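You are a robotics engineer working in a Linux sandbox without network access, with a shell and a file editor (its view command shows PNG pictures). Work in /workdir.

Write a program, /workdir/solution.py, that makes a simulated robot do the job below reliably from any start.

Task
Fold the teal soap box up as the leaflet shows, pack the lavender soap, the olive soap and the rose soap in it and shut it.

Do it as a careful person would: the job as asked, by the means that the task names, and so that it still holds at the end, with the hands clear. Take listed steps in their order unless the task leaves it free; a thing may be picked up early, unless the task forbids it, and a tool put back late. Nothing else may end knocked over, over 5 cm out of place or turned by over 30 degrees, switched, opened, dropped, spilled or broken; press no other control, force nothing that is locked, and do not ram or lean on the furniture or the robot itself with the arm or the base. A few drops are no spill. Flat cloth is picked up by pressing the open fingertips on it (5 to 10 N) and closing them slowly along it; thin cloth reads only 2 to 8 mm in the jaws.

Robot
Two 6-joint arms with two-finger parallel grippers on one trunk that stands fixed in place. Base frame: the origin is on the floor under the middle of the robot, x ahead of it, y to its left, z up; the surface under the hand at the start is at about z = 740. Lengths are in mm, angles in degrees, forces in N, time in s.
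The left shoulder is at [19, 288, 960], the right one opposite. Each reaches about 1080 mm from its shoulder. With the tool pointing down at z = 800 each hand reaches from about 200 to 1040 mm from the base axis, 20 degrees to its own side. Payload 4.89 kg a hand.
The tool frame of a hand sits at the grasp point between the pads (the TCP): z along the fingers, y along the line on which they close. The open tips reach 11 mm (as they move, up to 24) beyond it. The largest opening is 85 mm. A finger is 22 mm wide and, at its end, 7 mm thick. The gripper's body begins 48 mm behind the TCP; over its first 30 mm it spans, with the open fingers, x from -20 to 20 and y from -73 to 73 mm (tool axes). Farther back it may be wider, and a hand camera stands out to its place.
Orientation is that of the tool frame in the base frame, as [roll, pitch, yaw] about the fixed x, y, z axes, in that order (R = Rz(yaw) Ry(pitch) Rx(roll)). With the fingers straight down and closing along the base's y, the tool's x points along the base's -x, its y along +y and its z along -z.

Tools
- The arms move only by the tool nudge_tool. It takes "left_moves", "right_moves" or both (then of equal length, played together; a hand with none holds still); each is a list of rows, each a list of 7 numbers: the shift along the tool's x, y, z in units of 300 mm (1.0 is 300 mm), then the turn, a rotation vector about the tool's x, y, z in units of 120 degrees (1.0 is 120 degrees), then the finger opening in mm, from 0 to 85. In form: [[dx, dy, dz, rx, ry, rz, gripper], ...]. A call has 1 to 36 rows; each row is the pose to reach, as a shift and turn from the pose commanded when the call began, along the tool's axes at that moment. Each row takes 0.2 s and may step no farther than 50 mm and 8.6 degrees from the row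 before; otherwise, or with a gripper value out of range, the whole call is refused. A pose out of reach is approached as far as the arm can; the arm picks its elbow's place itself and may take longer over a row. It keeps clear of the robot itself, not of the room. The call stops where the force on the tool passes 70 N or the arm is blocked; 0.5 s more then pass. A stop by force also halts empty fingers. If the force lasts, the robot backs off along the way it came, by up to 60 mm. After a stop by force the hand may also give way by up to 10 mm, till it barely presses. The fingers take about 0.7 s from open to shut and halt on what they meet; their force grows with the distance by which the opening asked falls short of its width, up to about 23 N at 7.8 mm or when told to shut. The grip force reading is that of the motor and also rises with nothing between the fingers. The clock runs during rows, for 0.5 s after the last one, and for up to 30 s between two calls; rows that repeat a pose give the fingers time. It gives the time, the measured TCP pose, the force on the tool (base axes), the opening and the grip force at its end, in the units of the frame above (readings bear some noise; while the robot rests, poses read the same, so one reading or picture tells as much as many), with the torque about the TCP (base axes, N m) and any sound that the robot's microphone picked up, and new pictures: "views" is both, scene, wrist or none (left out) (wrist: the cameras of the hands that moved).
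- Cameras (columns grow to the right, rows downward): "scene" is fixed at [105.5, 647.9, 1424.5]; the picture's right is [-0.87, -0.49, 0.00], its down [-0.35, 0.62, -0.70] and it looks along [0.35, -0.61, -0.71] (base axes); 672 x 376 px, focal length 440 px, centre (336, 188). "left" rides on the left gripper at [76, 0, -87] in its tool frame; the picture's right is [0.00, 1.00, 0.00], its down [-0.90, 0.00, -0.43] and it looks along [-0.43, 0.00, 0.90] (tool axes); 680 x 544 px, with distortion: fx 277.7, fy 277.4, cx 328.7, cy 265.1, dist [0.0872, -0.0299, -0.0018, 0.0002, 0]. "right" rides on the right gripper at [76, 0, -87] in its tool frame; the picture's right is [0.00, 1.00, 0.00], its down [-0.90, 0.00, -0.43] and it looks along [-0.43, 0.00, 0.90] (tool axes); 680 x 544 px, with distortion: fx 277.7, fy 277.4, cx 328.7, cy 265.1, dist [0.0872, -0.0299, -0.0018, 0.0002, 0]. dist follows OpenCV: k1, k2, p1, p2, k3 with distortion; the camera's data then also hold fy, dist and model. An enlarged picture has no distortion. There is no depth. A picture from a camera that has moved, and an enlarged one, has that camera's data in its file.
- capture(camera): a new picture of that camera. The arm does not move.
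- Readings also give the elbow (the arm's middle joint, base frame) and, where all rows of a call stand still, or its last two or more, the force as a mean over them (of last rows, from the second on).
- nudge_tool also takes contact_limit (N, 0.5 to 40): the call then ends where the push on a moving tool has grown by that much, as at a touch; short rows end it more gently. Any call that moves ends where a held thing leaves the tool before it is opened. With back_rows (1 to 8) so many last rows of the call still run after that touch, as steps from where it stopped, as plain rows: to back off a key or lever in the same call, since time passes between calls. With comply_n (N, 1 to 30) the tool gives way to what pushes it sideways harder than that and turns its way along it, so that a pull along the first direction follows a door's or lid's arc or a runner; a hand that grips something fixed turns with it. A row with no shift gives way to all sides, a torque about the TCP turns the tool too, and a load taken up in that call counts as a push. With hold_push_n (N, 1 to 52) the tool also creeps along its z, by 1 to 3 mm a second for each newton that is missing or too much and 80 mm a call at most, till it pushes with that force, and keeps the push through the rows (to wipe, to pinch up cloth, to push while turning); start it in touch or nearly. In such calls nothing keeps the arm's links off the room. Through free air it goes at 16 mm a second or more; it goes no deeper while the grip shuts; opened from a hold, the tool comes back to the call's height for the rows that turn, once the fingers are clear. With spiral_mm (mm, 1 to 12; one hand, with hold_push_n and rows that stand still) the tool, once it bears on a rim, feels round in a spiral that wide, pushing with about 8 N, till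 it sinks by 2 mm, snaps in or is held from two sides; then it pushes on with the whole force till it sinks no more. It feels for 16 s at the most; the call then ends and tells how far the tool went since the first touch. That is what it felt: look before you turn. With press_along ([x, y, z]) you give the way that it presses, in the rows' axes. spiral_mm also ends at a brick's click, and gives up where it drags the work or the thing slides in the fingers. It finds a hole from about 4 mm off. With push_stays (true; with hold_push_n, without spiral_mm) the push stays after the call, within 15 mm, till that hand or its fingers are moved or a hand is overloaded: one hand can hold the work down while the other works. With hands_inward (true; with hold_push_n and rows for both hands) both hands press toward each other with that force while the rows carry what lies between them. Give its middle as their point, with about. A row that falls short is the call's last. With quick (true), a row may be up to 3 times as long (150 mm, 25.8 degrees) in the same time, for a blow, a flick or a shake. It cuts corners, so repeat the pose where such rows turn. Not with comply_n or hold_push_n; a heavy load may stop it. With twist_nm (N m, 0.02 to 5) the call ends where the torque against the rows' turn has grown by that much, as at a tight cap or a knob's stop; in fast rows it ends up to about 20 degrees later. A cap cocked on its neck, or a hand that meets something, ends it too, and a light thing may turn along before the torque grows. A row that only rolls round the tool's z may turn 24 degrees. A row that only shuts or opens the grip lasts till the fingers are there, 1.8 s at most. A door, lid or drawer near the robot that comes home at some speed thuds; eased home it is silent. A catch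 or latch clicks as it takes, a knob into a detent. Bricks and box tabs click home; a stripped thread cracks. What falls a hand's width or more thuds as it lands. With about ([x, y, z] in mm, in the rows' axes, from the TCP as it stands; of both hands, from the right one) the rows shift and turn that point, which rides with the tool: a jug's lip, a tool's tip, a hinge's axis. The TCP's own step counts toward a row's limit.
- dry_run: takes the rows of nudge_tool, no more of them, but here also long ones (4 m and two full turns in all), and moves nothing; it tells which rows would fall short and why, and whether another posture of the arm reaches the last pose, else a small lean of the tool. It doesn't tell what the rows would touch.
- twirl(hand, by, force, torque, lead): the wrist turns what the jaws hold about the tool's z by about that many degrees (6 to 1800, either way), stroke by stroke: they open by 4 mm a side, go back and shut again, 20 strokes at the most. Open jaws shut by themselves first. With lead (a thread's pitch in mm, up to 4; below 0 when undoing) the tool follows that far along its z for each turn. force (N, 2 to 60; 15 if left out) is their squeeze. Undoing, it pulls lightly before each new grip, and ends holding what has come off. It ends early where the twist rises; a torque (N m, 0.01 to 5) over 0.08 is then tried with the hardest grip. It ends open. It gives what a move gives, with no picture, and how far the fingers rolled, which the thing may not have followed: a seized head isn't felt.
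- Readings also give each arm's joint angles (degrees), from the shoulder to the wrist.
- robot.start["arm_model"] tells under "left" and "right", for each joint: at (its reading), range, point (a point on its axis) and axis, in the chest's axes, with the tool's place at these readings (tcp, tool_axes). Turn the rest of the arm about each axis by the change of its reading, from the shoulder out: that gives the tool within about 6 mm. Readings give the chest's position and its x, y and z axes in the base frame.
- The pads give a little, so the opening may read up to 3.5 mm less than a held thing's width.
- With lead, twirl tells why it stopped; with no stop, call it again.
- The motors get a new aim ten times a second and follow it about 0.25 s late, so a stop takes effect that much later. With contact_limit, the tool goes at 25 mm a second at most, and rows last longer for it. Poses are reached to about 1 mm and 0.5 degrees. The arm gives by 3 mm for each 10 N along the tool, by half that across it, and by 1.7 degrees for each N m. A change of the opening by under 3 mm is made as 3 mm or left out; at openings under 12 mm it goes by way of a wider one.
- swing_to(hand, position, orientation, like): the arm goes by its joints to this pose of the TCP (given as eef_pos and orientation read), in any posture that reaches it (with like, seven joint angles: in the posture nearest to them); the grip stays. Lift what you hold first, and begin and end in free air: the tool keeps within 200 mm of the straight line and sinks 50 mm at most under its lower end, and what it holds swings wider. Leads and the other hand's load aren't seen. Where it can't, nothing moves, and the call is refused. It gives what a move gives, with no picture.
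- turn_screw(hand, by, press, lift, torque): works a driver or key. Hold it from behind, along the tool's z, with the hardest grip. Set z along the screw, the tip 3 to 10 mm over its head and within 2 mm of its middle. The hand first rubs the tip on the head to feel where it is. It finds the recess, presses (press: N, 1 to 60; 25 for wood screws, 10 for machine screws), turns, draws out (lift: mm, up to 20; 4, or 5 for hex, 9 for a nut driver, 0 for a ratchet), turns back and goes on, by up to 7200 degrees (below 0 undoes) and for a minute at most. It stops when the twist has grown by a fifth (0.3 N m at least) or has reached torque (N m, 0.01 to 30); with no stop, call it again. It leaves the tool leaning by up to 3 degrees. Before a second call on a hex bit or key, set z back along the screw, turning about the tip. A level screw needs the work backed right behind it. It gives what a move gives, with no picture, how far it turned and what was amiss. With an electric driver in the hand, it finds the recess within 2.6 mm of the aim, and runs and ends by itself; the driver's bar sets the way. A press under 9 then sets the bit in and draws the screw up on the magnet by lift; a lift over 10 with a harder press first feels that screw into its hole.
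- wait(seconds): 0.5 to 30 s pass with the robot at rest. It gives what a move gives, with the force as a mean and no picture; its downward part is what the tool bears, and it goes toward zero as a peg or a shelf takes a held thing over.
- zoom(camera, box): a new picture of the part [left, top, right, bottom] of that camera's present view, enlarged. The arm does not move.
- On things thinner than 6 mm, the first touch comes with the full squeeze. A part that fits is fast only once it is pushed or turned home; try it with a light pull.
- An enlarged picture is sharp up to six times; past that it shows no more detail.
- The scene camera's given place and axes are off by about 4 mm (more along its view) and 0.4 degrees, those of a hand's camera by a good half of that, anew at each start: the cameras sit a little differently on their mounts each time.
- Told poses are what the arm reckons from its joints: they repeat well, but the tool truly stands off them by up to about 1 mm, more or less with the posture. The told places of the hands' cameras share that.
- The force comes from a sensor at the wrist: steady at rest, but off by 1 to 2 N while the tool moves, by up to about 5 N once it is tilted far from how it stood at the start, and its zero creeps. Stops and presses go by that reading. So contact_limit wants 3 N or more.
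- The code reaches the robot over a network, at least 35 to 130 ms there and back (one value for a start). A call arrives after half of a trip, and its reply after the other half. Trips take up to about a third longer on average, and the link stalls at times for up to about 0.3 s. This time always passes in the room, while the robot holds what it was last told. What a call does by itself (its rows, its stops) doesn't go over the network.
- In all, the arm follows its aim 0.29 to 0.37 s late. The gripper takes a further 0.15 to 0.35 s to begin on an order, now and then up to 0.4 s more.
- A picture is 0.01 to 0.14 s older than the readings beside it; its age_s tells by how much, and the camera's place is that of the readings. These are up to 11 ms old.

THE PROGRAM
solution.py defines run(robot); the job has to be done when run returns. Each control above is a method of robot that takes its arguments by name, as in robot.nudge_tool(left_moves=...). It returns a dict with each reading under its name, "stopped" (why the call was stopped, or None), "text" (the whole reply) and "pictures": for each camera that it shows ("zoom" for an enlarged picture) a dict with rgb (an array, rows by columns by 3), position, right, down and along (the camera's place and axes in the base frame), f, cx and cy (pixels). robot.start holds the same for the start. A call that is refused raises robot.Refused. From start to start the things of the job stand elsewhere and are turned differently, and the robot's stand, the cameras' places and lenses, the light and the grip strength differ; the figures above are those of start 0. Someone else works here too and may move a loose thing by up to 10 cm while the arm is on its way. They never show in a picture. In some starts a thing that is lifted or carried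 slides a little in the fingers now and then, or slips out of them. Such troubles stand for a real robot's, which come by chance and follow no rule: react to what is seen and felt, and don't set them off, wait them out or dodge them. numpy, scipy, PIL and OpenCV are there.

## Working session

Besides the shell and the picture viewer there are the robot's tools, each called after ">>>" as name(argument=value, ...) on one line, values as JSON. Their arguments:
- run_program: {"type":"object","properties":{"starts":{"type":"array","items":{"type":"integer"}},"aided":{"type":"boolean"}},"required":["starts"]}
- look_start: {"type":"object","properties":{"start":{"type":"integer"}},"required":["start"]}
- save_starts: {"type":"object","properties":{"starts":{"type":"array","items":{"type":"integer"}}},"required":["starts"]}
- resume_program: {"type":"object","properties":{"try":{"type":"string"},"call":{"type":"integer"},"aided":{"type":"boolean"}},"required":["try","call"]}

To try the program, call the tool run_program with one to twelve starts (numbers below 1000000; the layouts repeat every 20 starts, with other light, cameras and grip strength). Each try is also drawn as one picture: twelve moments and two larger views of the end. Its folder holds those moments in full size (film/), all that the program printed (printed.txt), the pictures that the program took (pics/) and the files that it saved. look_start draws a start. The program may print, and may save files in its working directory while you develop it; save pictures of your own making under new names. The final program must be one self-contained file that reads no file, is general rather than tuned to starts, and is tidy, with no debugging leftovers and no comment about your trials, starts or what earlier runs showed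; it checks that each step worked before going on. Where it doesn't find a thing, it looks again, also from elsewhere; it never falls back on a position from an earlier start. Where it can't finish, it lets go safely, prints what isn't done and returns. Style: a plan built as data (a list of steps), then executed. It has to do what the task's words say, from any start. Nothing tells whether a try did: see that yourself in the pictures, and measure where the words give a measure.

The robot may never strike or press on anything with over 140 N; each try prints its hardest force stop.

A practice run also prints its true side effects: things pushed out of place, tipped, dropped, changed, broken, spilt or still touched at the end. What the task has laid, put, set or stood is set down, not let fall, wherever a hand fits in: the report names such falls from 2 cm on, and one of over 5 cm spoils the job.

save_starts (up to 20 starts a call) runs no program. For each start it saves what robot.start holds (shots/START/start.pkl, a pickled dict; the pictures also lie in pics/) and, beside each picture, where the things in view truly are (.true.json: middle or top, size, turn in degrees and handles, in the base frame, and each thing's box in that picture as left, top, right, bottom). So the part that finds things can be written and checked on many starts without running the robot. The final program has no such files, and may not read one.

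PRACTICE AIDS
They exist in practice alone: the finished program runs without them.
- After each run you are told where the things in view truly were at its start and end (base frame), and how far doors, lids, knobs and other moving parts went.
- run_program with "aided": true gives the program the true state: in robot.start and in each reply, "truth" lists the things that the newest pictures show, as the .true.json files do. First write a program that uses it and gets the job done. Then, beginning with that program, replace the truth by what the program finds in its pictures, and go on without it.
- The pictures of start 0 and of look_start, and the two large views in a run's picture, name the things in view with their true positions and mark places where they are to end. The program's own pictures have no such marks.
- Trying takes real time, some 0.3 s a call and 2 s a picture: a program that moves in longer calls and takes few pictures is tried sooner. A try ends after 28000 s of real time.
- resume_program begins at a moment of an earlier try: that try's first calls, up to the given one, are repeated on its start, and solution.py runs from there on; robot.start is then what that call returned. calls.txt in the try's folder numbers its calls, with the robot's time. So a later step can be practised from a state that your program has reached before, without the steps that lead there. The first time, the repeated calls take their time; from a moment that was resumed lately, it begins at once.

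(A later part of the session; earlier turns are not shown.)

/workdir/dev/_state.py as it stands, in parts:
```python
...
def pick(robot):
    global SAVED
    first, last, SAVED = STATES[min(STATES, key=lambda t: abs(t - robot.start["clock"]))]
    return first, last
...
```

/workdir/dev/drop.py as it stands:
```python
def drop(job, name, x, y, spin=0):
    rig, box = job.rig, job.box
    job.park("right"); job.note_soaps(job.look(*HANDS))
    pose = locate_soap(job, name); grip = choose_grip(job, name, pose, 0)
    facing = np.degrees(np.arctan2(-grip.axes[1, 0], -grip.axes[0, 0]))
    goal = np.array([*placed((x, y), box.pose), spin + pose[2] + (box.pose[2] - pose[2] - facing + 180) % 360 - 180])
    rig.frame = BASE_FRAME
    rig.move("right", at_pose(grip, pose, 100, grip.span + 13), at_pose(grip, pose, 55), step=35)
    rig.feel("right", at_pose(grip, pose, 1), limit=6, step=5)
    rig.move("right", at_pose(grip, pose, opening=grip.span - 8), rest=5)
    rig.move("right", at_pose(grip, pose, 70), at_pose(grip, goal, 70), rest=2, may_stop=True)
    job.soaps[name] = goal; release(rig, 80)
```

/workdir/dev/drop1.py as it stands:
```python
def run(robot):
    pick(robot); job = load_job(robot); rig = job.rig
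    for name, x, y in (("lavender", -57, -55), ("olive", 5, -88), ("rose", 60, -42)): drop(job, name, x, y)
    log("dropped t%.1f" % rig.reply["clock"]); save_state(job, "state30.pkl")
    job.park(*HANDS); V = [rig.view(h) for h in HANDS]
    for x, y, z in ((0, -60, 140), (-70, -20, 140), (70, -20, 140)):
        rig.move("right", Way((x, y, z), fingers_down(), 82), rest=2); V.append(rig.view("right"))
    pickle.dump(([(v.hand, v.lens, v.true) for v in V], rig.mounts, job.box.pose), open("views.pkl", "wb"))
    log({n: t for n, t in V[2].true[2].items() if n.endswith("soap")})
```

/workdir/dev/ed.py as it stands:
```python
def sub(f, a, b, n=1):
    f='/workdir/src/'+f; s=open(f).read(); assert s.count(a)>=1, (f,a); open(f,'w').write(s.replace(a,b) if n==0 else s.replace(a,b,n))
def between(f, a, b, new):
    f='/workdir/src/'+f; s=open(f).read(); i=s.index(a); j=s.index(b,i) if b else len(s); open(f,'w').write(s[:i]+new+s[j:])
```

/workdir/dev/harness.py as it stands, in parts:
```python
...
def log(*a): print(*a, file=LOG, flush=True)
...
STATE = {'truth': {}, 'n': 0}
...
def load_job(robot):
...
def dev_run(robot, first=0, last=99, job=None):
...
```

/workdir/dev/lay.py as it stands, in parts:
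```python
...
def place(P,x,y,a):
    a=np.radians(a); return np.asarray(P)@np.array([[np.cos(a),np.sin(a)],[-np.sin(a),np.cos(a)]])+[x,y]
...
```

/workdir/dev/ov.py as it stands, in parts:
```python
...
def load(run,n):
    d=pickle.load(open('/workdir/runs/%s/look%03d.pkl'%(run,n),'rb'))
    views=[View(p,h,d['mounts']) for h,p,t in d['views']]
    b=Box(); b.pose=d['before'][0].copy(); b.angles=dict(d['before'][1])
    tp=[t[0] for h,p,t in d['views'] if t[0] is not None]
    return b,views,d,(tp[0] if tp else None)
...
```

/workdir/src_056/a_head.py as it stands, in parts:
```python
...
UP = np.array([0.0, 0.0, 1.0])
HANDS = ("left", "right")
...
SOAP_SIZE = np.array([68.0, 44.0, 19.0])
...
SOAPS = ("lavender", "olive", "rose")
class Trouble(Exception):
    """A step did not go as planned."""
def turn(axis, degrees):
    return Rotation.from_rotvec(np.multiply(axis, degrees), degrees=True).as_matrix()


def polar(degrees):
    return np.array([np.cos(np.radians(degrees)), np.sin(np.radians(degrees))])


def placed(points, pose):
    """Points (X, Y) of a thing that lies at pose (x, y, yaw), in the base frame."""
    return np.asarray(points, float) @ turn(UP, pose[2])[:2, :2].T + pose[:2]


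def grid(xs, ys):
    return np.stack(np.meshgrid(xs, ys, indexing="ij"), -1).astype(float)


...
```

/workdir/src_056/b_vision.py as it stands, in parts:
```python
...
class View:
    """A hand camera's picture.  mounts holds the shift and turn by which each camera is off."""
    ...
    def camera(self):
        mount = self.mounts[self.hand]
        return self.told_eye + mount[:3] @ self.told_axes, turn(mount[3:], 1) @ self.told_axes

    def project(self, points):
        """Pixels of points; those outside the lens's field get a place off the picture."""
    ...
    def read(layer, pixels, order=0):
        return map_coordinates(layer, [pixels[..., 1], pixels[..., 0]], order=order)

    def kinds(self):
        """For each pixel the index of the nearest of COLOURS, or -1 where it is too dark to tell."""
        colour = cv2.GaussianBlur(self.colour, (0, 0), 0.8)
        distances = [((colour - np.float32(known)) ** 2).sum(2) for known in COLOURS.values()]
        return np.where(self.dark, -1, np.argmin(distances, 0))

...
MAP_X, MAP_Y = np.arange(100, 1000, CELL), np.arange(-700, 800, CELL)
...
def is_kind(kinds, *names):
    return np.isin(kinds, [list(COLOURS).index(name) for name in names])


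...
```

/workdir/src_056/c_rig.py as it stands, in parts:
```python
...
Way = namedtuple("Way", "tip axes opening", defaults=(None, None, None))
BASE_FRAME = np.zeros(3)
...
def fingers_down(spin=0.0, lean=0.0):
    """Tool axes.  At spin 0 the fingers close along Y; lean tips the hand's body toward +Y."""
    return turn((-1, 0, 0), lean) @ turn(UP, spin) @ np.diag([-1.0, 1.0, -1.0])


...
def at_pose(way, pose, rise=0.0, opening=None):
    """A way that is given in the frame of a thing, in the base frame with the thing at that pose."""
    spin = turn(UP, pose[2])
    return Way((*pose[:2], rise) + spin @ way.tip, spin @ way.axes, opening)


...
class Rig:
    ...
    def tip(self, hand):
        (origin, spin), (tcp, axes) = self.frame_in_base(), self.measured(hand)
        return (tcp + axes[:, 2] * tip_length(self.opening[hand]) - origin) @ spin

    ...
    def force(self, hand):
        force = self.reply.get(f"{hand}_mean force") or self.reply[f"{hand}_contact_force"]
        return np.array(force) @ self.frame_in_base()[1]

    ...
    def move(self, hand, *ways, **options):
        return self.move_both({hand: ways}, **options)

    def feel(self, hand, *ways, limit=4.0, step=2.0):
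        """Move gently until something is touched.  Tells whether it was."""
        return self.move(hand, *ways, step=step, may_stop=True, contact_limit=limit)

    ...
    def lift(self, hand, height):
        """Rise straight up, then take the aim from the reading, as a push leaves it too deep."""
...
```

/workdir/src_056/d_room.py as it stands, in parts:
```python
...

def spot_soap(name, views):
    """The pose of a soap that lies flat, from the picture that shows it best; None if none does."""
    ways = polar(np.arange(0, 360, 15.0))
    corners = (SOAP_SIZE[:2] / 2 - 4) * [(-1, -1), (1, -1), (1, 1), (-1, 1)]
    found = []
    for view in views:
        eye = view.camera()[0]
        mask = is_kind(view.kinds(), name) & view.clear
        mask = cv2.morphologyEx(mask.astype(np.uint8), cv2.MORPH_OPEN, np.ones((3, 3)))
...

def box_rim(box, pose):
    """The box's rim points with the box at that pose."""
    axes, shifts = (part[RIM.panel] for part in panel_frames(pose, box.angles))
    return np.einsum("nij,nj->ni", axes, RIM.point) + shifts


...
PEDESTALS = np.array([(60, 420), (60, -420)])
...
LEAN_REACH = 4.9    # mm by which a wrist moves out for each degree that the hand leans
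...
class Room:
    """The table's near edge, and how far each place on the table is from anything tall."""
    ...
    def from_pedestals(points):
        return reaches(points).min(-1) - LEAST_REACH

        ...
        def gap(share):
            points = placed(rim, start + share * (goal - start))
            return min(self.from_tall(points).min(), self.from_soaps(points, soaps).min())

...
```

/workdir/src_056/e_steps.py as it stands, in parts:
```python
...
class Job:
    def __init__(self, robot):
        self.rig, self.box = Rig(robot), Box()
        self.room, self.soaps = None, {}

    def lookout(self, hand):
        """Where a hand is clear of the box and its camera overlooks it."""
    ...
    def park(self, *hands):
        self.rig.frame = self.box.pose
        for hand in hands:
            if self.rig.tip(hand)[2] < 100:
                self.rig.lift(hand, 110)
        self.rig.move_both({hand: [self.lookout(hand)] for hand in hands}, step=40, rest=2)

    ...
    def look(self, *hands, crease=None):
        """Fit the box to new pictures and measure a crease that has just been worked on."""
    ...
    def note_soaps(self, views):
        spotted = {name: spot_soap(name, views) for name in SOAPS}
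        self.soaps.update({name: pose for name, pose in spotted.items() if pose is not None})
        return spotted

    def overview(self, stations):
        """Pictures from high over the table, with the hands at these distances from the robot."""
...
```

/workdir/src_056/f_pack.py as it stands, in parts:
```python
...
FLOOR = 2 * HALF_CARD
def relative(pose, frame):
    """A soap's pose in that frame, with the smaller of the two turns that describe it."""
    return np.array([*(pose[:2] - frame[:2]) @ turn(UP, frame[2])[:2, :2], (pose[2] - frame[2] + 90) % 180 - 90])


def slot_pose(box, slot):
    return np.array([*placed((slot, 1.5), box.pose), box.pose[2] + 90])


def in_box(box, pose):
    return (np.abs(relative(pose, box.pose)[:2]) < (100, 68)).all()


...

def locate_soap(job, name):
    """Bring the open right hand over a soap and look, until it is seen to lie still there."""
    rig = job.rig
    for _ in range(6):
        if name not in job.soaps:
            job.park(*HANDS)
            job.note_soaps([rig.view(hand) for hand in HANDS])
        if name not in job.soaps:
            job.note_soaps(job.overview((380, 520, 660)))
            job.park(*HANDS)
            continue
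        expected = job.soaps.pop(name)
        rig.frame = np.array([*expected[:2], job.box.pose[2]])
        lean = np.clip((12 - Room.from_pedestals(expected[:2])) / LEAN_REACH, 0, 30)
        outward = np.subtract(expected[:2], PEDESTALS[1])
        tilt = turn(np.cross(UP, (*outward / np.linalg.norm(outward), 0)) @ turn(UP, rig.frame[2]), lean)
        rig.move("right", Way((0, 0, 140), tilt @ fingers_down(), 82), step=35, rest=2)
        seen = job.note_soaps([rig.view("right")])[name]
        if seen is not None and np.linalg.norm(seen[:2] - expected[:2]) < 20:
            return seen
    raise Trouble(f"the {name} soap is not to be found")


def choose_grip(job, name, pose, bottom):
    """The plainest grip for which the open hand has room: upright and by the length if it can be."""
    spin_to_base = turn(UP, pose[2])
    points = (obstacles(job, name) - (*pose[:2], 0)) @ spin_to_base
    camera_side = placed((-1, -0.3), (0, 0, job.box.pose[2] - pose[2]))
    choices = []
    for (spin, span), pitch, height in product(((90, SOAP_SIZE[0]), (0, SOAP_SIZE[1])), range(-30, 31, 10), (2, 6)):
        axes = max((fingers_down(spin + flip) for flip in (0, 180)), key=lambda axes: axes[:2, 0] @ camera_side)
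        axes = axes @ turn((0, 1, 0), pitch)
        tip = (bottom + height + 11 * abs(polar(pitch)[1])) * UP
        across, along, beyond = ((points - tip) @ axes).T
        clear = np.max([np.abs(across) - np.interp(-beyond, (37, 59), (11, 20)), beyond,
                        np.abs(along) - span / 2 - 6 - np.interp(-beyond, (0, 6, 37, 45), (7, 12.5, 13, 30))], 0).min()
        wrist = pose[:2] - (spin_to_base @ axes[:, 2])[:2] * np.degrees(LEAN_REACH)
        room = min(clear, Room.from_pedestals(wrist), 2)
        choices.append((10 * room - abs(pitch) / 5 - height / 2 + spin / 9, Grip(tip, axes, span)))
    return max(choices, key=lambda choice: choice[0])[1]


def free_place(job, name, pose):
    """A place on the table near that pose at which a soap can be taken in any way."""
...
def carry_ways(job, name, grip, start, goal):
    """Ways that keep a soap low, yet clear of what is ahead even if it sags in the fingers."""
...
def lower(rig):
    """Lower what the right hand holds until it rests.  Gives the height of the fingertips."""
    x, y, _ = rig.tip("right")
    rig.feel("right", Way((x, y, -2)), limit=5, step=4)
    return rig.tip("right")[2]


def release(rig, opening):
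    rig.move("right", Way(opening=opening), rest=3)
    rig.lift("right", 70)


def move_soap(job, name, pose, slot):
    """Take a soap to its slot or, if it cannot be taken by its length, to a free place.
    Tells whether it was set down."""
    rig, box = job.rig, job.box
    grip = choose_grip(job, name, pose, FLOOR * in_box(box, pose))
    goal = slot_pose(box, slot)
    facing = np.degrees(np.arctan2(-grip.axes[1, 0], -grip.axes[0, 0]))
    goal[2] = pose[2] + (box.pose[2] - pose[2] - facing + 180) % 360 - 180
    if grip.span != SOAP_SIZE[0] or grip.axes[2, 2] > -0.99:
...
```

>>> resume_program(try="056_start101", call=285, aided=true)

```text
start 101: the program ran to its end; ended at 847 s after 45 calls; force stops 0; side effects: wr gift lavender was dropped, not set down; lavender soap was let fall 4 cm into its place; olive soap was let fall 5 cm into its place; rose soap was let fall 5 cm into its place; picture: runs/057_start101/film.png
truly, at the start (base frame, mm): teal soap box middle [602.0, 140.0, 741.0], turned -2.0 degrees; lavender soap middle [445.0, -235.0, 749.0], turned -113.0 degrees; teal soap box inside top [602.0, 141.0, 743.0], turned -2.0 degrees; olive soap middle [505.0, -77.0, 749.0], turned 75.0 degrees; rose soap middle [629.0, -114.0, 749.0], turned 95.0 degrees; teal soap box lid middle [609.0, 323.0, 741.0], turned to -0.0 degrees (shut 90.0, open 0.0); teal soap box back wall middle [605.0, 234.0, 741.0], turned to -0.0 degrees (shut 90.0, open 0.0); teal soap box left lid wing middle [495.0, 330.0, 741.0], turned to 0.0 degrees (shut 90.0, open 0.0); teal soap box lid flap middle [612.0, 407.0, 741.0], turned to 0.0 degrees (shut 90.0, open 0.0); teal soap box left back ear middle [481.0, 238.0, 741.0], turned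 to 0.0 degrees (shut 90.0, open 0.0); teal soap box right lid wing middle [723.0, 321.0, 741.0], turned to 0.0 degrees (shut 90.0, open 0.0); teal soap box right back ear middle [729.0, 229.0, 741.0], turned to 0.0 degrees (shut 90.0, open 0.0); teal soap box left side middle [478.0, 144.0, 741.0], turned to 0.0 degrees (shut 90.0, open 0.0); teal soap box right side middle [726.0, 135.0, 741.0], turned to 0.0 degrees (shut 90.0, open 0.0); teal soap box front wall middle [599.0, 45.0, 741.0], turned to -0.0 degrees (shut 90.0, open 0.0); teal soap box inner wall middle [597.0, -6.0, 741.0], turned to 0.0 degrees (shut 90.0, open 0.0)
truly, at the end (base frame, mm): teal soap box middle [595.0, 164.0, 741.0], turned -2.0 degrees; lavender soap middle [523.0, 178.0, 752.0], turned 96.0 degrees; teal soap box inside top [595.0, 166.0, 743.0], turned -2.0 degrees; olive soap middle [597.0, 67.0, 773.0], turned 88.0 degrees; rose soap middle [656.0, 128.0, 773.0], turned 88.0 degrees; teal soap box right side middle [696.0, 161.0, 764.0], turned to 89.7 degrees (shut 90.0, open 0.0); teal soap box wall top middle [593.0, 95.0, 787.0], turned to 88.5 degrees (shut 90.0, open 0.0); teal soap box inner wall middle [593.0, 99.0, 765.0], turned to 90.5 degrees (shut 90.0, open 0.0); teal soap box front wall middle [593.0, 92.0, 764.0], turned to 89.3 degrees (shut 90.0, open 0.0); teal soap box right back ear middle [673.0, 230.0, 764.0], turned to 90.0 degrees (shut 90.0, open 0.0); teal soap box lid flap middle [600.0, 366.0, 880.0], turned to 51.5 degrees (shut 90.0, open 0.0); teal soap box right lid wing middle [695.0, 306.0, 831.0], turned to 93.2 degrees (shut 90.0, open 0.0); teal soap box back wall middle [597.0, 252.0, 757.0], turned to 42.2 degrees (shut 90.0, open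 0.0); teal soap box lid middle [599.0, 318.0, 817.0], turned to 0.2 degrees (shut 90.0, open 0.0); teal soap box left back ear middle [520.0, 234.0, 764.0], turned to 91.4 degrees (shut 90.0, open 0.0); teal soap box left side middle [493.0, 167.0, 764.0], turned to 89.9 degrees (shut 90.0, open 0.0)
truly, parts that move: teal soap box lid turns from 90 (shut) to 0 (open) degrees: -0 at the start, -0.4 to 14.7 on the way, 0.2 at the end; teal soap box back wall turns from 90 (shut) to 0 (open) degrees: -0 at the start, -0 to 90.6 on the way, 42.2 at the end; teal soap box left lid wing turns from 90 (shut) to 0 (open) degrees: 0 at the start, -0.3 to 154.1 on the way, 91.8 at the end; teal soap box lid flap turns from 90 (shut) to 0 (open) degrees: 0 at the start, -0.1 to 89.1 on the way, 51.5 at the end; teal soap box left back ear turns from 90 (shut) to 0 (open) degrees: 0 at the start, -26.7 to 155.7 on the way, 91.4 at the end; teal soap box right lid wing turns from 90 (shut) to 0 (open) degrees: 0 at the start, -0.1 to 156.3 on the way, 93.2 at the end; teal soap box right back ear turns from 90 (shut) to 0 (open) degrees: 0 at the start, -27.9 to 154.1 on the way, 90 at the end; teal soap box left side turns from 90 (shut) to 0 (open) degrees: 0 at the start, 0 to 145.6 on the way, 89.9 at the end
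```

```bash
cd /workdir && grep -v "^  L\|^   text" runs/057*/log.txt | cut -c1-700; cat > /tmp/o.py <<'E'
import pickle,numpy as np,cv2
V,m,p=pickle.load(open('/workdir/runs/057_start101/views.pkl','rb'))
cv2.imwrite('/tmp/o.png',np.vstack([np.hstack([V[i][1]['rgb'][60:340,90:590,::-1] for i in r]) for r in ((0,1),(2,3))]))
E
python3 /tmp/o.py
```

```text
dropped t829.8
{'lavender soap': {'name': 'lavender soap', 'centre': [523.0, 178.0, 752.0], 'size': [68.0, 44.0, 19.0], 'yaw': 96.0, 'tilt': 180, 'foot_top_z': [743.0, 762.0]}, 'olive soap': {'name': 'olive soap', 'centre': [597.0, 67.0, 773.0], 'size': [68.0, 44.0, 19.0], 'yaw': 88.0, 'tilt': 52, 'foot_top_z': [740.0, 805.0]}, 'rose soap': {'name': 'rose soap', 'centre': [656.0, 128.0, 773.0], 'size': [68.0, 44.0, 19.0], 'yaw': 88.0, 'tilt': 42, 'foot_top_z': [743.0, 803.0]}}
```

View /tmp/o.png

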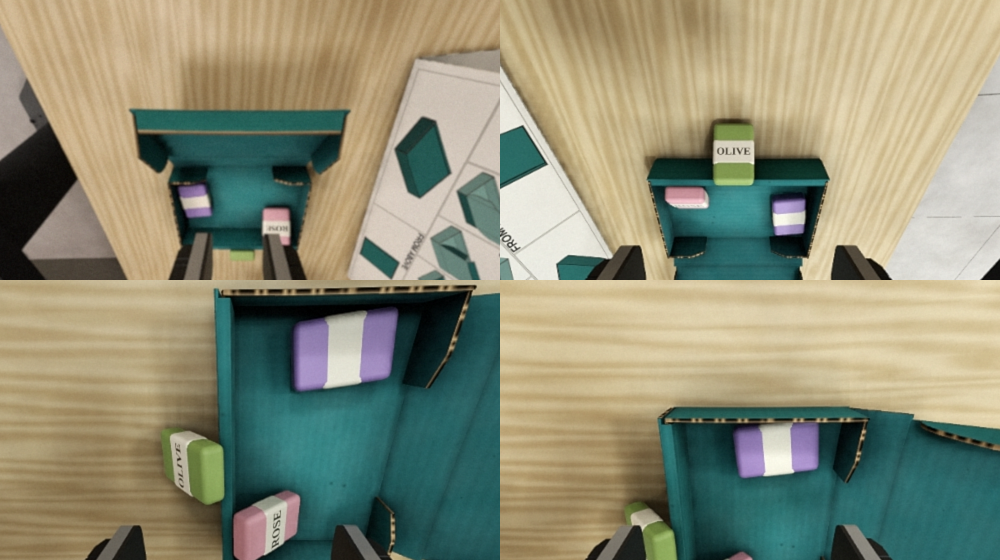

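```bash
cd /workdir && cat > /tmp/e6.py <<'E'
exec(open('/workdir/dev/ed.py').read())
between('d_room.py','def spot_soap(','def box_rim(','''SIGHT_LEVEL = 15.0
OUTWARD = polar(np.arange(0, 360, 15.0))


def soap_shadows(name, views):
    """For each picture that shows a soap: the eye, and the points at SIGHT_LEVEL that have the soap's colour."""
    cells = grid(MAP_X, MAP_Y)
    for view in views:
        mask = is_kind(view.kinds(), name) & view.clear
        mask = cv2.morphologyEx(mask.astype(np.uint8), cv2.MORPH_OPEN, np.ones((3, 3)))
        seen = view.read(mask, view.project(np.dstack([cells, np.full(cells.shape[:2], SIGHT_LEVEL)])))
        heaps = cv2.blur(seen.astype(np.float32), (17, 17))
        if heaps.max() < 0.15:
            continue
        middle = cells[np.unravel_index(np.argmax(cv2.GaussianBlur(heaps, (0, 0), 3)), heaps.shape)]
        near = middle + grid(*[np.arange(-60, 60, 0.7)] * 2).reshape(-1, 2)
        yield view.camera()[0], near[view.read(mask, view.project(np.c_[near, np.full(len(near), SIGHT_LEVEL)])) > 0]


def spot_soap(name, views):
    """The pose of a soap that lies flat, from the picture that shows it best; None if none does."""
    corners = (SOAP_SIZE[:2] / 2 - 4) * [(-1, -1), (1, -1), (1, 1), (-1, 1)]
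    found = []
    for eye, points in soap_shadows(name, views):
        extents = np.percentile(points @ OUTWARD, 99.7, axis=0)

        def misfit(values):
            top = placed(corners, values[:3])
            foot = top + (eye[:2] - top) * 11 / (eye[2] - 4)
            return (np.vstack([top, foot]) @ OUTWARD).max(0) + 3 + values[3] - extents

        x, y = np.linalg.eigh(np.cov(points.T))[1][:, 1]
        fit = least_squares(misfit, [*points.mean(0), np.degrees(np.arctan2(y, x)), 0])
        error = np.sqrt(np.mean(fit.fun ** 2)) + abs(fit.x[3]) / 2
        if error < 3.0:
            found.append((error + np.linalg.norm(eye - (*points.mean(0), 0)) / 150, fit.x[:3]))
    return min(found, key=lambda entry: entry[0])[1] if found else None


def spot_tumbled(name, views):
    """The middle and the axes of a soap that may lie in any way; None unless two pictures agree on it."""
    corners = (SOAP_SIZE / 2 - 4) * list(product((-1, 1), repeat=3))
    shadows = list(soap_shadows(name, views))
    if len(shadows) < 2:
        return None
    extents = np.array([np.percentile(points @ OUTWARD, 99.7, axis=0) for _, points in shadows])

    def misfit(values, axes):
        spots = values[:3] + corners @ (turn(values[3:], 1) @ axes).T
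        cast = [eye + (spots - eye) * (SIGHT_LEVEL - eye[2]) / (spots[:, 2:] - eye[2]) for eye, _ in shadows]
        excess = ((np.array(cast)[..., :2] @ OUTWARD).max(1) + 3 - extents).ravel()
        return excess / np.sqrt(1 + np.maximum(excess, 0))    # a part of the soap may be hidden

    first = [*shadows[0][1].mean(0), 25, 0, 0, 0]
    guesses = [turn(UP, yaw) @ turn(axis, tilt) for yaw in range(0, 180, 45) for axis in np.eye(3)[:2]
               for tilt in (-45, 0, 45, 90)]
    fit, axes = min(((least_squares(misfit, first, args=(axes,)), axes) for axes in guesses), key=lambda f: f[0].cost)
    return (fit.x[:3], turn(fit.x[3:], 1) @ axes) if np.mean(fit.fun ** 2) < 4 else None


''')
sub('e_steps.py','''        self.room, self.soaps = None, {}
''','''        self.room, self.soaps = None, {}
        self.astray = set()    # soaps that have left the fingers otherwise than by being set down
''')
between('f_pack.py','def locate_soap(','def choose_grip(','''def look_down(job, spot):
    """A picture by the open right hand from over that spot."""
    job.rig.frame = np.array([*spot, job.box.pose[2]])
    lean = np.clip((12 - Room.from_pedestals(spot)) / LEAN_REACH, 0, 30)
    outward = np.subtract(spot, PEDESTALS[1])
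    tilt = turn(np.cross(UP, (*outward / np.linalg.norm(outward), 0)) @ turn(UP, job.box.pose[2]), lean)
    job.rig.move("right", Way((0, 0, 140), tilt @ fingers_down(), 82), step=35, rest=2)
    return job.rig.view("right")


def locate_soap(job, name):
    """Bring the open right hand over a soap and look, until it is seen to lie flat and still there."""
    expected = None
    for _ in range(6):
        if name not in job.soaps:
            job.park(*HANDS)
            job.note_soaps([job.rig.view(hand) for hand in HANDS])
        if name not in job.soaps:
            job.note_soaps(job.overview((380, 520, 660)))
            job.park(*HANDS)
            continue
        expected = job.soaps.pop(name)
        seen = job.note_soaps([look_down(job, expected[:2])])[name]
        if seen is not None and np.linalg.norm(seen[:2] - expected[:2]) < 20:
            return seen
    if expected is not None:
        job.soaps[name] = expected
        job.astray.add(name)
    raise Trouble(f"the {name} soap is not seen to lie flat anywhere")


''')
sub('f_pack.py','def choose_grip(job, name, pose, bottom):','def choose_grip(job, name, pose, bottom, sides=(0, 1)):')
sub('f_pack.py','''    for (spin, span), pitch, height in product(((90, SOAP_SIZE[0]), (0, SOAP_SIZE[1])), range(-30, 31, 10), (2, 6)):
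''','''    for side, pitch, height in product(sides, range(-30, 31, 10), (2, 6)):
        spin, span = 90 - 90 * side, SOAP_SIZE[side]
''')
between('f_pack.py','def move_soap(','SLOTS = ','''def move_soap(job, name, grip, pose, goal, pitch=0.0):
    """Take a soap from its pose to the goal, tilt it there by pitch and set it down."""
    rig = job.rig
    tilted = grip._replace(axes=grip.axes @ turn((0, 1, 0), pitch))
    ways = carry_ways(job, name, grip, pose, goal)
    ways.append(at_pose(tilted, goal, ways[-1].tip[2] - grip.tip[2]))
    log("   grip",pose,grip.tip,grip.span,"%.2f"%grip.axes[2,2],goal,pitch)

    def holds():
        return abs(rig.gap("right") - grip.span) < 5

    job.astray.add(name)
    rig.frame = BASE_FRAME
    rig.move("right", at_pose(grip, pose, 100, grip.span + 13), at_pose(grip, pose, 55), step=35)
    if rig.feel("right", at_pose(grip, pose, 1), limit=6, step=5):
        log("   blocked",rig.tip("right"))
        return rig.lift("right", 100)
    rig.move("right", at_pose(grip, pose, opening=grip.span - 8), rest=5)
    log("   held",rig.gap("right"),rig.force("right"))
    if holds():
        rig.move("right", *ways, rest=1, may_stop=True)
        log("   carried",rig.gap("right"),rig.force("right"),rig.tip("right"),rig.reply["stopped"])
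    if holds() and lower(rig) > grip.tip[2] + 20:
        log("   high",rig.tip("right"))
        rig.lift("right", 75)
        rig.move("right", at_pose(grip, pose, 73), may_stop=True)
        lower(rig)
    log("   down",rig.tip("right")[2])
    if holds() and not pitch:
        job.astray.remove(name)
    job.soaps[name] = np.array([*rig.tip("right")[:2], goal[2]])
    release(rig, grip.span + 8)


def lay_flat(job, name):
    """Look at a soap from three sides.  If it leans, stands or lies on something, take it by its more
    level axis and lay it on a free place.  Tells whether there was need of that."""
    spots = placed([(10, 0), (70, 0), (40, -70)], (*job.soaps[name][:2], job.box.pose[2]))
    found = spot_tumbled(name, [look_down(job, spot) for spot in spots])
    if found is None:
        return False
    middle, axes = found
    side = np.argmin(np.abs(axes[2, :2]))
    pose = np.array([*middle[:2], np.degrees(np.arctan2(axes[1, side], axes[0, side])) - 90 * side])
    job.soaps[name] = pose
    log("   tumbled",middle,np.degrees(np.arcsin(axes[2])))
    if middle[2] < SOAP_SIZE[2] / 2 + 8 and abs(axes[2, 2]) > 0.96:
        return False
    grip = choose_grip(job, name, pose, middle[2] - SOAP_SIZE[2] / 2, [side])
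    across, _, along = axes[:, 2] @ turn(UP, pose[2]) @ grip.axes
    pitch = np.clip(np.degrees(np.arctan(-across / along)), -35, 35) - np.degrees(np.arcsin(grip.axes[2, 0]))
    move_soap(job, name, grip, pose, free_place(job, name, pose), pitch)
    return True


def pack(job, name, slot):
    """Put a soap in its slot; one that slips, or lands askew, is looked for and taken again.
    One that cannot be taken upright and by its length goes by way of a free place."""
    box = job.box
    for _ in range(8):
        job.park("right")
        job.note_soaps(job.look(*HANDS))
        if name in job.astray and lay_flat(job, name):
            continue
        pose, goal = locate_soap(job, name), slot_pose(box, slot)
        log("   soap",relative(pose, goal))
        if name not in job.astray and (np.abs(relative(pose, goal)) < (11, 6, 7)).all():
            return
        grip = choose_grip(job, name, pose, FLOOR * in_box(box, pose))
        facing = np.degrees(np.arctan2(-grip.axes[1, 0], -grip.axes[0, 0]))
        goal[2] = pose[2] + (box.pose[2] - pose[2] - facing + 180) % 360 - 180
        if grip.span != SOAP_SIZE[0] or grip.axes[2, 2] > -0.99:
            goal = free_place(job, name, pose)
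        move_soap(job, name, grip, pose, goal)
    raise Trouble(f"the {name} soap does not get to its place")


''')
E
python3 /tmp/e6.py; cat > /tmp/o.py <<'E'
exec(open('/workdir/dev/ov.py').read())
V,m,p=pickle.load(open('/workdir/runs/057_start101/views.pkl','rb'))
V=[View(l,h,m) for h,l,t in V]
for name in SOAPS:
  for sel in ((2,3,4),(2,4),(0,1,2,3,4)):
    t=time.time(); r=spot_tumbled(name,[V[i] for i in sel])
    print(name,sel,r and (r[0],np.degrees(np.arcsin(r[1][2]))),'%.1fs'%(time.time()-t))
  print('  flat',[spot_soap(name,[v]) for v in V])
E
python3 /tmp/o.py
```

```text
lavender (2, 3, 4) (array([523.84, 178.13,  11.4 ]), array([ 10.89,  42.06, -45.89])) 0.5s
lavender (2, 4) (array([523.08, 180.22,   4.34]), array([-17.41, -38.11, -46.7 ])) 0.4s
lavender (0, 1, 2, 3, 4) (array([523.07, 178.11,  16.01]), array([-3.13, -2.61, 85.92])) 0.6s
  flat [array([520.75, 168.34,  97.18]), array([521.39, 187.62,  95.15]), array([523.51, 179.54,  95.4 ]), array([526.13, 177.77,  95.52]), None]
olive (2, 3, 4) (array([596.49,  65.72,  32.86]), array([52.03, -1.3 , 37.94])) 0.4s
olive (2, 4) (array([596.49,  65.72,  32.86]), array([52.03, -1.3 , 37.94])) 0.3s
olive (0, 1, 2, 3, 4) (array([596.43,  66.24,  34.37]), array([-52.26,  -0.82, -37.72])) 0.5s
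  flat [None, None, None, None, None]
rose (2, 3, 4) None 0.4s
rose (2, 4) None 0.3s
rose (0, 1, 2, 3, 4) None 0.5s
  flat [None, None, None, None, None]
```

```bash
cd /workdir && cat > /tmp/e7.py <<'E'
exec(open('/workdir/dev/ed.py').read())
sub('d_room.py','''        return excess / np.sqrt(1 + np.maximum(excess, 0))    # a part of the soap may be hidden
''','''        sunk = np.maximum(3 - spots[:, 2], 0)
        return np.append(excess / np.sqrt(1 + np.maximum(excess, 0)), 2 * sunk)    # a part may be hidden
''')
E
python3 /tmp/e7.py; python3 /tmp/o.py | grep lav; cat > dev/drop2.py <<'E'
_st = spot_tumbled
def spot_tumbled(name, views):
    t = [v.true[2][name + " soap"] for v in views if name + " soap" in v.true[2]]
    pickle.dump((name, [(v.hand, v.lens) for v in views], views[0].mounts, t), open("tum%03d.pkl" % STATE["n"], "wb"))
    r = _st(name, views); log("   TRUE", t and (t[0]["centre"], t[0]["tilt"]), "found" if r else "NONE"); return r
def run(robot):
    pick(robot); job = load_job(robot)
    for i, (name, x, y, spin) in enumerate(DROPS):
        drop(job, name, x, y, spin); job.astray.add(name); dev_run(robot, 16 + i, 16 + i, job)
    dev_run(robot, 19, 20, job)
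DROPS = (("lavender", -57, -42, 0), ("olive", 5, -88, 0), ("rose", 45, -42, 12))
E
dev/mk.sh src/*.py dev/harness.py dev/_state.py dev/drop.py dev/drop2.py
```

```text
lavender (2, 3, 4) (array([524.04, 178.49,  14.81]), array([-12.89,  -0.22,  77.11])) 0.6s
lavender (2, 4) (array([523.78, 179.34,   8.38]), array([-0.17, -0.16, 89.77])) 0.5s
lavender (0, 1, 2, 3, 4) (array([523.07, 178.11,  16.01]), array([-3.13, -2.61, 85.92])) 0.6s
```

>>> resume_program(try="056_start101", call=285, aided=true)

```text
start 101: the program ran to its end; ended at 2990 s after 1317 calls; force stops 0; side effects: wr gift lavender was dropped, not set down; lavender soap was let fall 6 cm into its place; picture: runs/058_start101/film.png
truly, at the start (base frame, mm): teal soap box middle [602.0, 140.0, 741.0], turned -2.0 degrees; lavender soap middle [445.0, -235.0, 749.0], turned -113.0 degrees; teal soap box inside top [602.0, 141.0, 743.0], turned -2.0 degrees; olive soap middle [505.0, -77.0, 749.0], turned 75.0 degrees; rose soap middle [629.0, -114.0, 749.0], turned 95.0 degrees; teal soap box lid middle [609.0, 323.0, 741.0], turned to -0.0 degrees (shut 90.0, open 0.0); teal soap box back wall middle [605.0, 234.0, 741.0], turned to -0.0 degrees (shut 90.0, open 0.0); teal soap box left lid wing middle [495.0, 330.0, 741.0], turned to 0.0 degrees (shut 90.0, open 0.0); teal soap box lid flap middle [612.0, 407.0, 741.0], turned to 0.0 degrees (shut 90.0, open 0.0); teal soap box left back ear middle [481.0, 238.0, 741.0], turned to 0.0 degrees (shut 90.0, open 0.0); teal soap box right lid wing middle [723.0, 321.0, 741.0], turned to 0.0 degrees (shut 90.0, open 0.0); teal soap box right back ear middle [729.0, 229.0, 741.0], turned to 0.0 degrees (shut 90.0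, open 0.0); teal soap box left side middle [478.0, 144.0, 741.0], turned to 0.0 degrees (shut 90.0, open 0.0); teal soap box right side middle [726.0, 135.0, 741.0], turned to 0.0 degrees (shut 90.0, open 0.0); teal soap box front wall middle [599.0, 45.0, 741.0], turned to -0.0 degrees (shut 90.0, open 0.0); teal soap box inner wall middle [597.0, -6.0, 741.0], turned to 0.0 degrees (shut 90.0, open 0.0)
truly, at the end (base frame, mm): teal soap box middle [599.0, 148.0, 741.0], turned -12.0 degrees; lavender soap middle [525.0, 137.0, 752.0], turned -102.0 degrees; teal soap box inside top [599.0, 149.0, 743.0], turned -12.0 degrees; olive soap middle [600.0, 150.0, 752.0], turned 79.0 degrees; rose soap middle [662.0, 115.0, 765.0], turned 115.0 degrees; teal soap box left front ear middle [513.0, 96.0, 764.0], turned to 89.6 degrees (shut 90.0, open 0.0); teal soap box left side middle [500.0, 169.0, 764.0], turned to 89.9 degrees (shut 90.0, open 0.0); teal soap box wall top middle [584.0, 81.0, 786.0], turned to 90.7 degrees (shut 90.0, open 0.0); teal soap box inner wall middle [585.0, 84.0, 764.0], turned to 88.4 degrees (shut 90.0, open 0.0); teal soap box front wall middle [584.0, 77.0, 764.0], turned to 89.3 degrees (shut 90.0, open 0.0); teal soap box left back ear middle [539.0, 230.0, 764.0], turned to 91.3 degrees (shut 90.0, open 0.0); teal soap box back wall middle [618.0, 234.0, 756.0], turned to 41.3 degrees (shut 90.0, open 0.0); teal soap box lid flap middle [643.0, 348.0, 877.0], turned to 51.4 degrees (shut 90.0, open 0.0); teal soap box left lid wing middle [536.0, 312.0, 830.0], turned to 91.7 degrees (shut 90.0, open 0.0); teal soap box right side middle [698.0, 126.0, 764.0], turned to 89.5 degrees (shut 90.0, open 0.0); teal soap box right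 back ear middle [688.0, 198.0, 764.0], turned to 89.9 degrees (shut 90.0, open 0.0)
truly, parts that move: teal soap box lid turns from 90 (shut) to 0 (open) degrees: -0 at the start, -0.3 to 0.4 on the way, -0.3 at the end; teal soap box back wall turns from 90 (shut) to 0 (open) degrees: -0 at the start, -0 to 42.3 on the way, 41.3 at the end; teal soap box left lid wing turns from 90 (shut) to 0 (open) degrees: 0 at the start, 0 to 91.8 on the way, 91.7 at the end; teal soap box lid flap turns from 90 (shut) to 0 (open) degrees: 0 at the start, 0 to 51.5 on the way, 51.4 at the end; teal soap box left back ear turns from 90 (shut) to 0 (open) degrees: 0 at the start, 0 to 91.4 on the way, 91.3 at the end; teal soap box right lid wing turns from 90 (shut) to 0 (open) degrees: 0 at the start, 0 to 93.3 on the way, 93.1 at the end; teal soap box right back ear turns from 90 (shut) to 0 (open) degrees: 0 at the start, 0 to 90 on the way, 89.9 at the end; teal soap box left side turns from 90 (shut) to 0 (open) degrees: 0 at the start, 0 to 89.9 on the way, 89.9 at the end
pack the lavender soap: the lavender soap does not get to its place
pack the lavender soap: the lavender soap does not get to its place
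pack the lavender soap: the lavender soap does not get to its place
pack the lavender soap: the lavender soap does not get to its place
pack the rose soap: the rose soap does not get to its place
pack the rose soap: the rose soap does not get to its place
pack the rose soap: the rose soap does not get to its place
pack the rose soap: the rose soap does not get to its place
see that all soaps lie in their places: the lavender soap does not get to its place
see that all soaps lie in their places: the lavender soap does not get to its place
see that all soaps lie in their places: the lavender soap does not get to its place
see that all soaps lie in their places: the lavender soap does not get to its place
```

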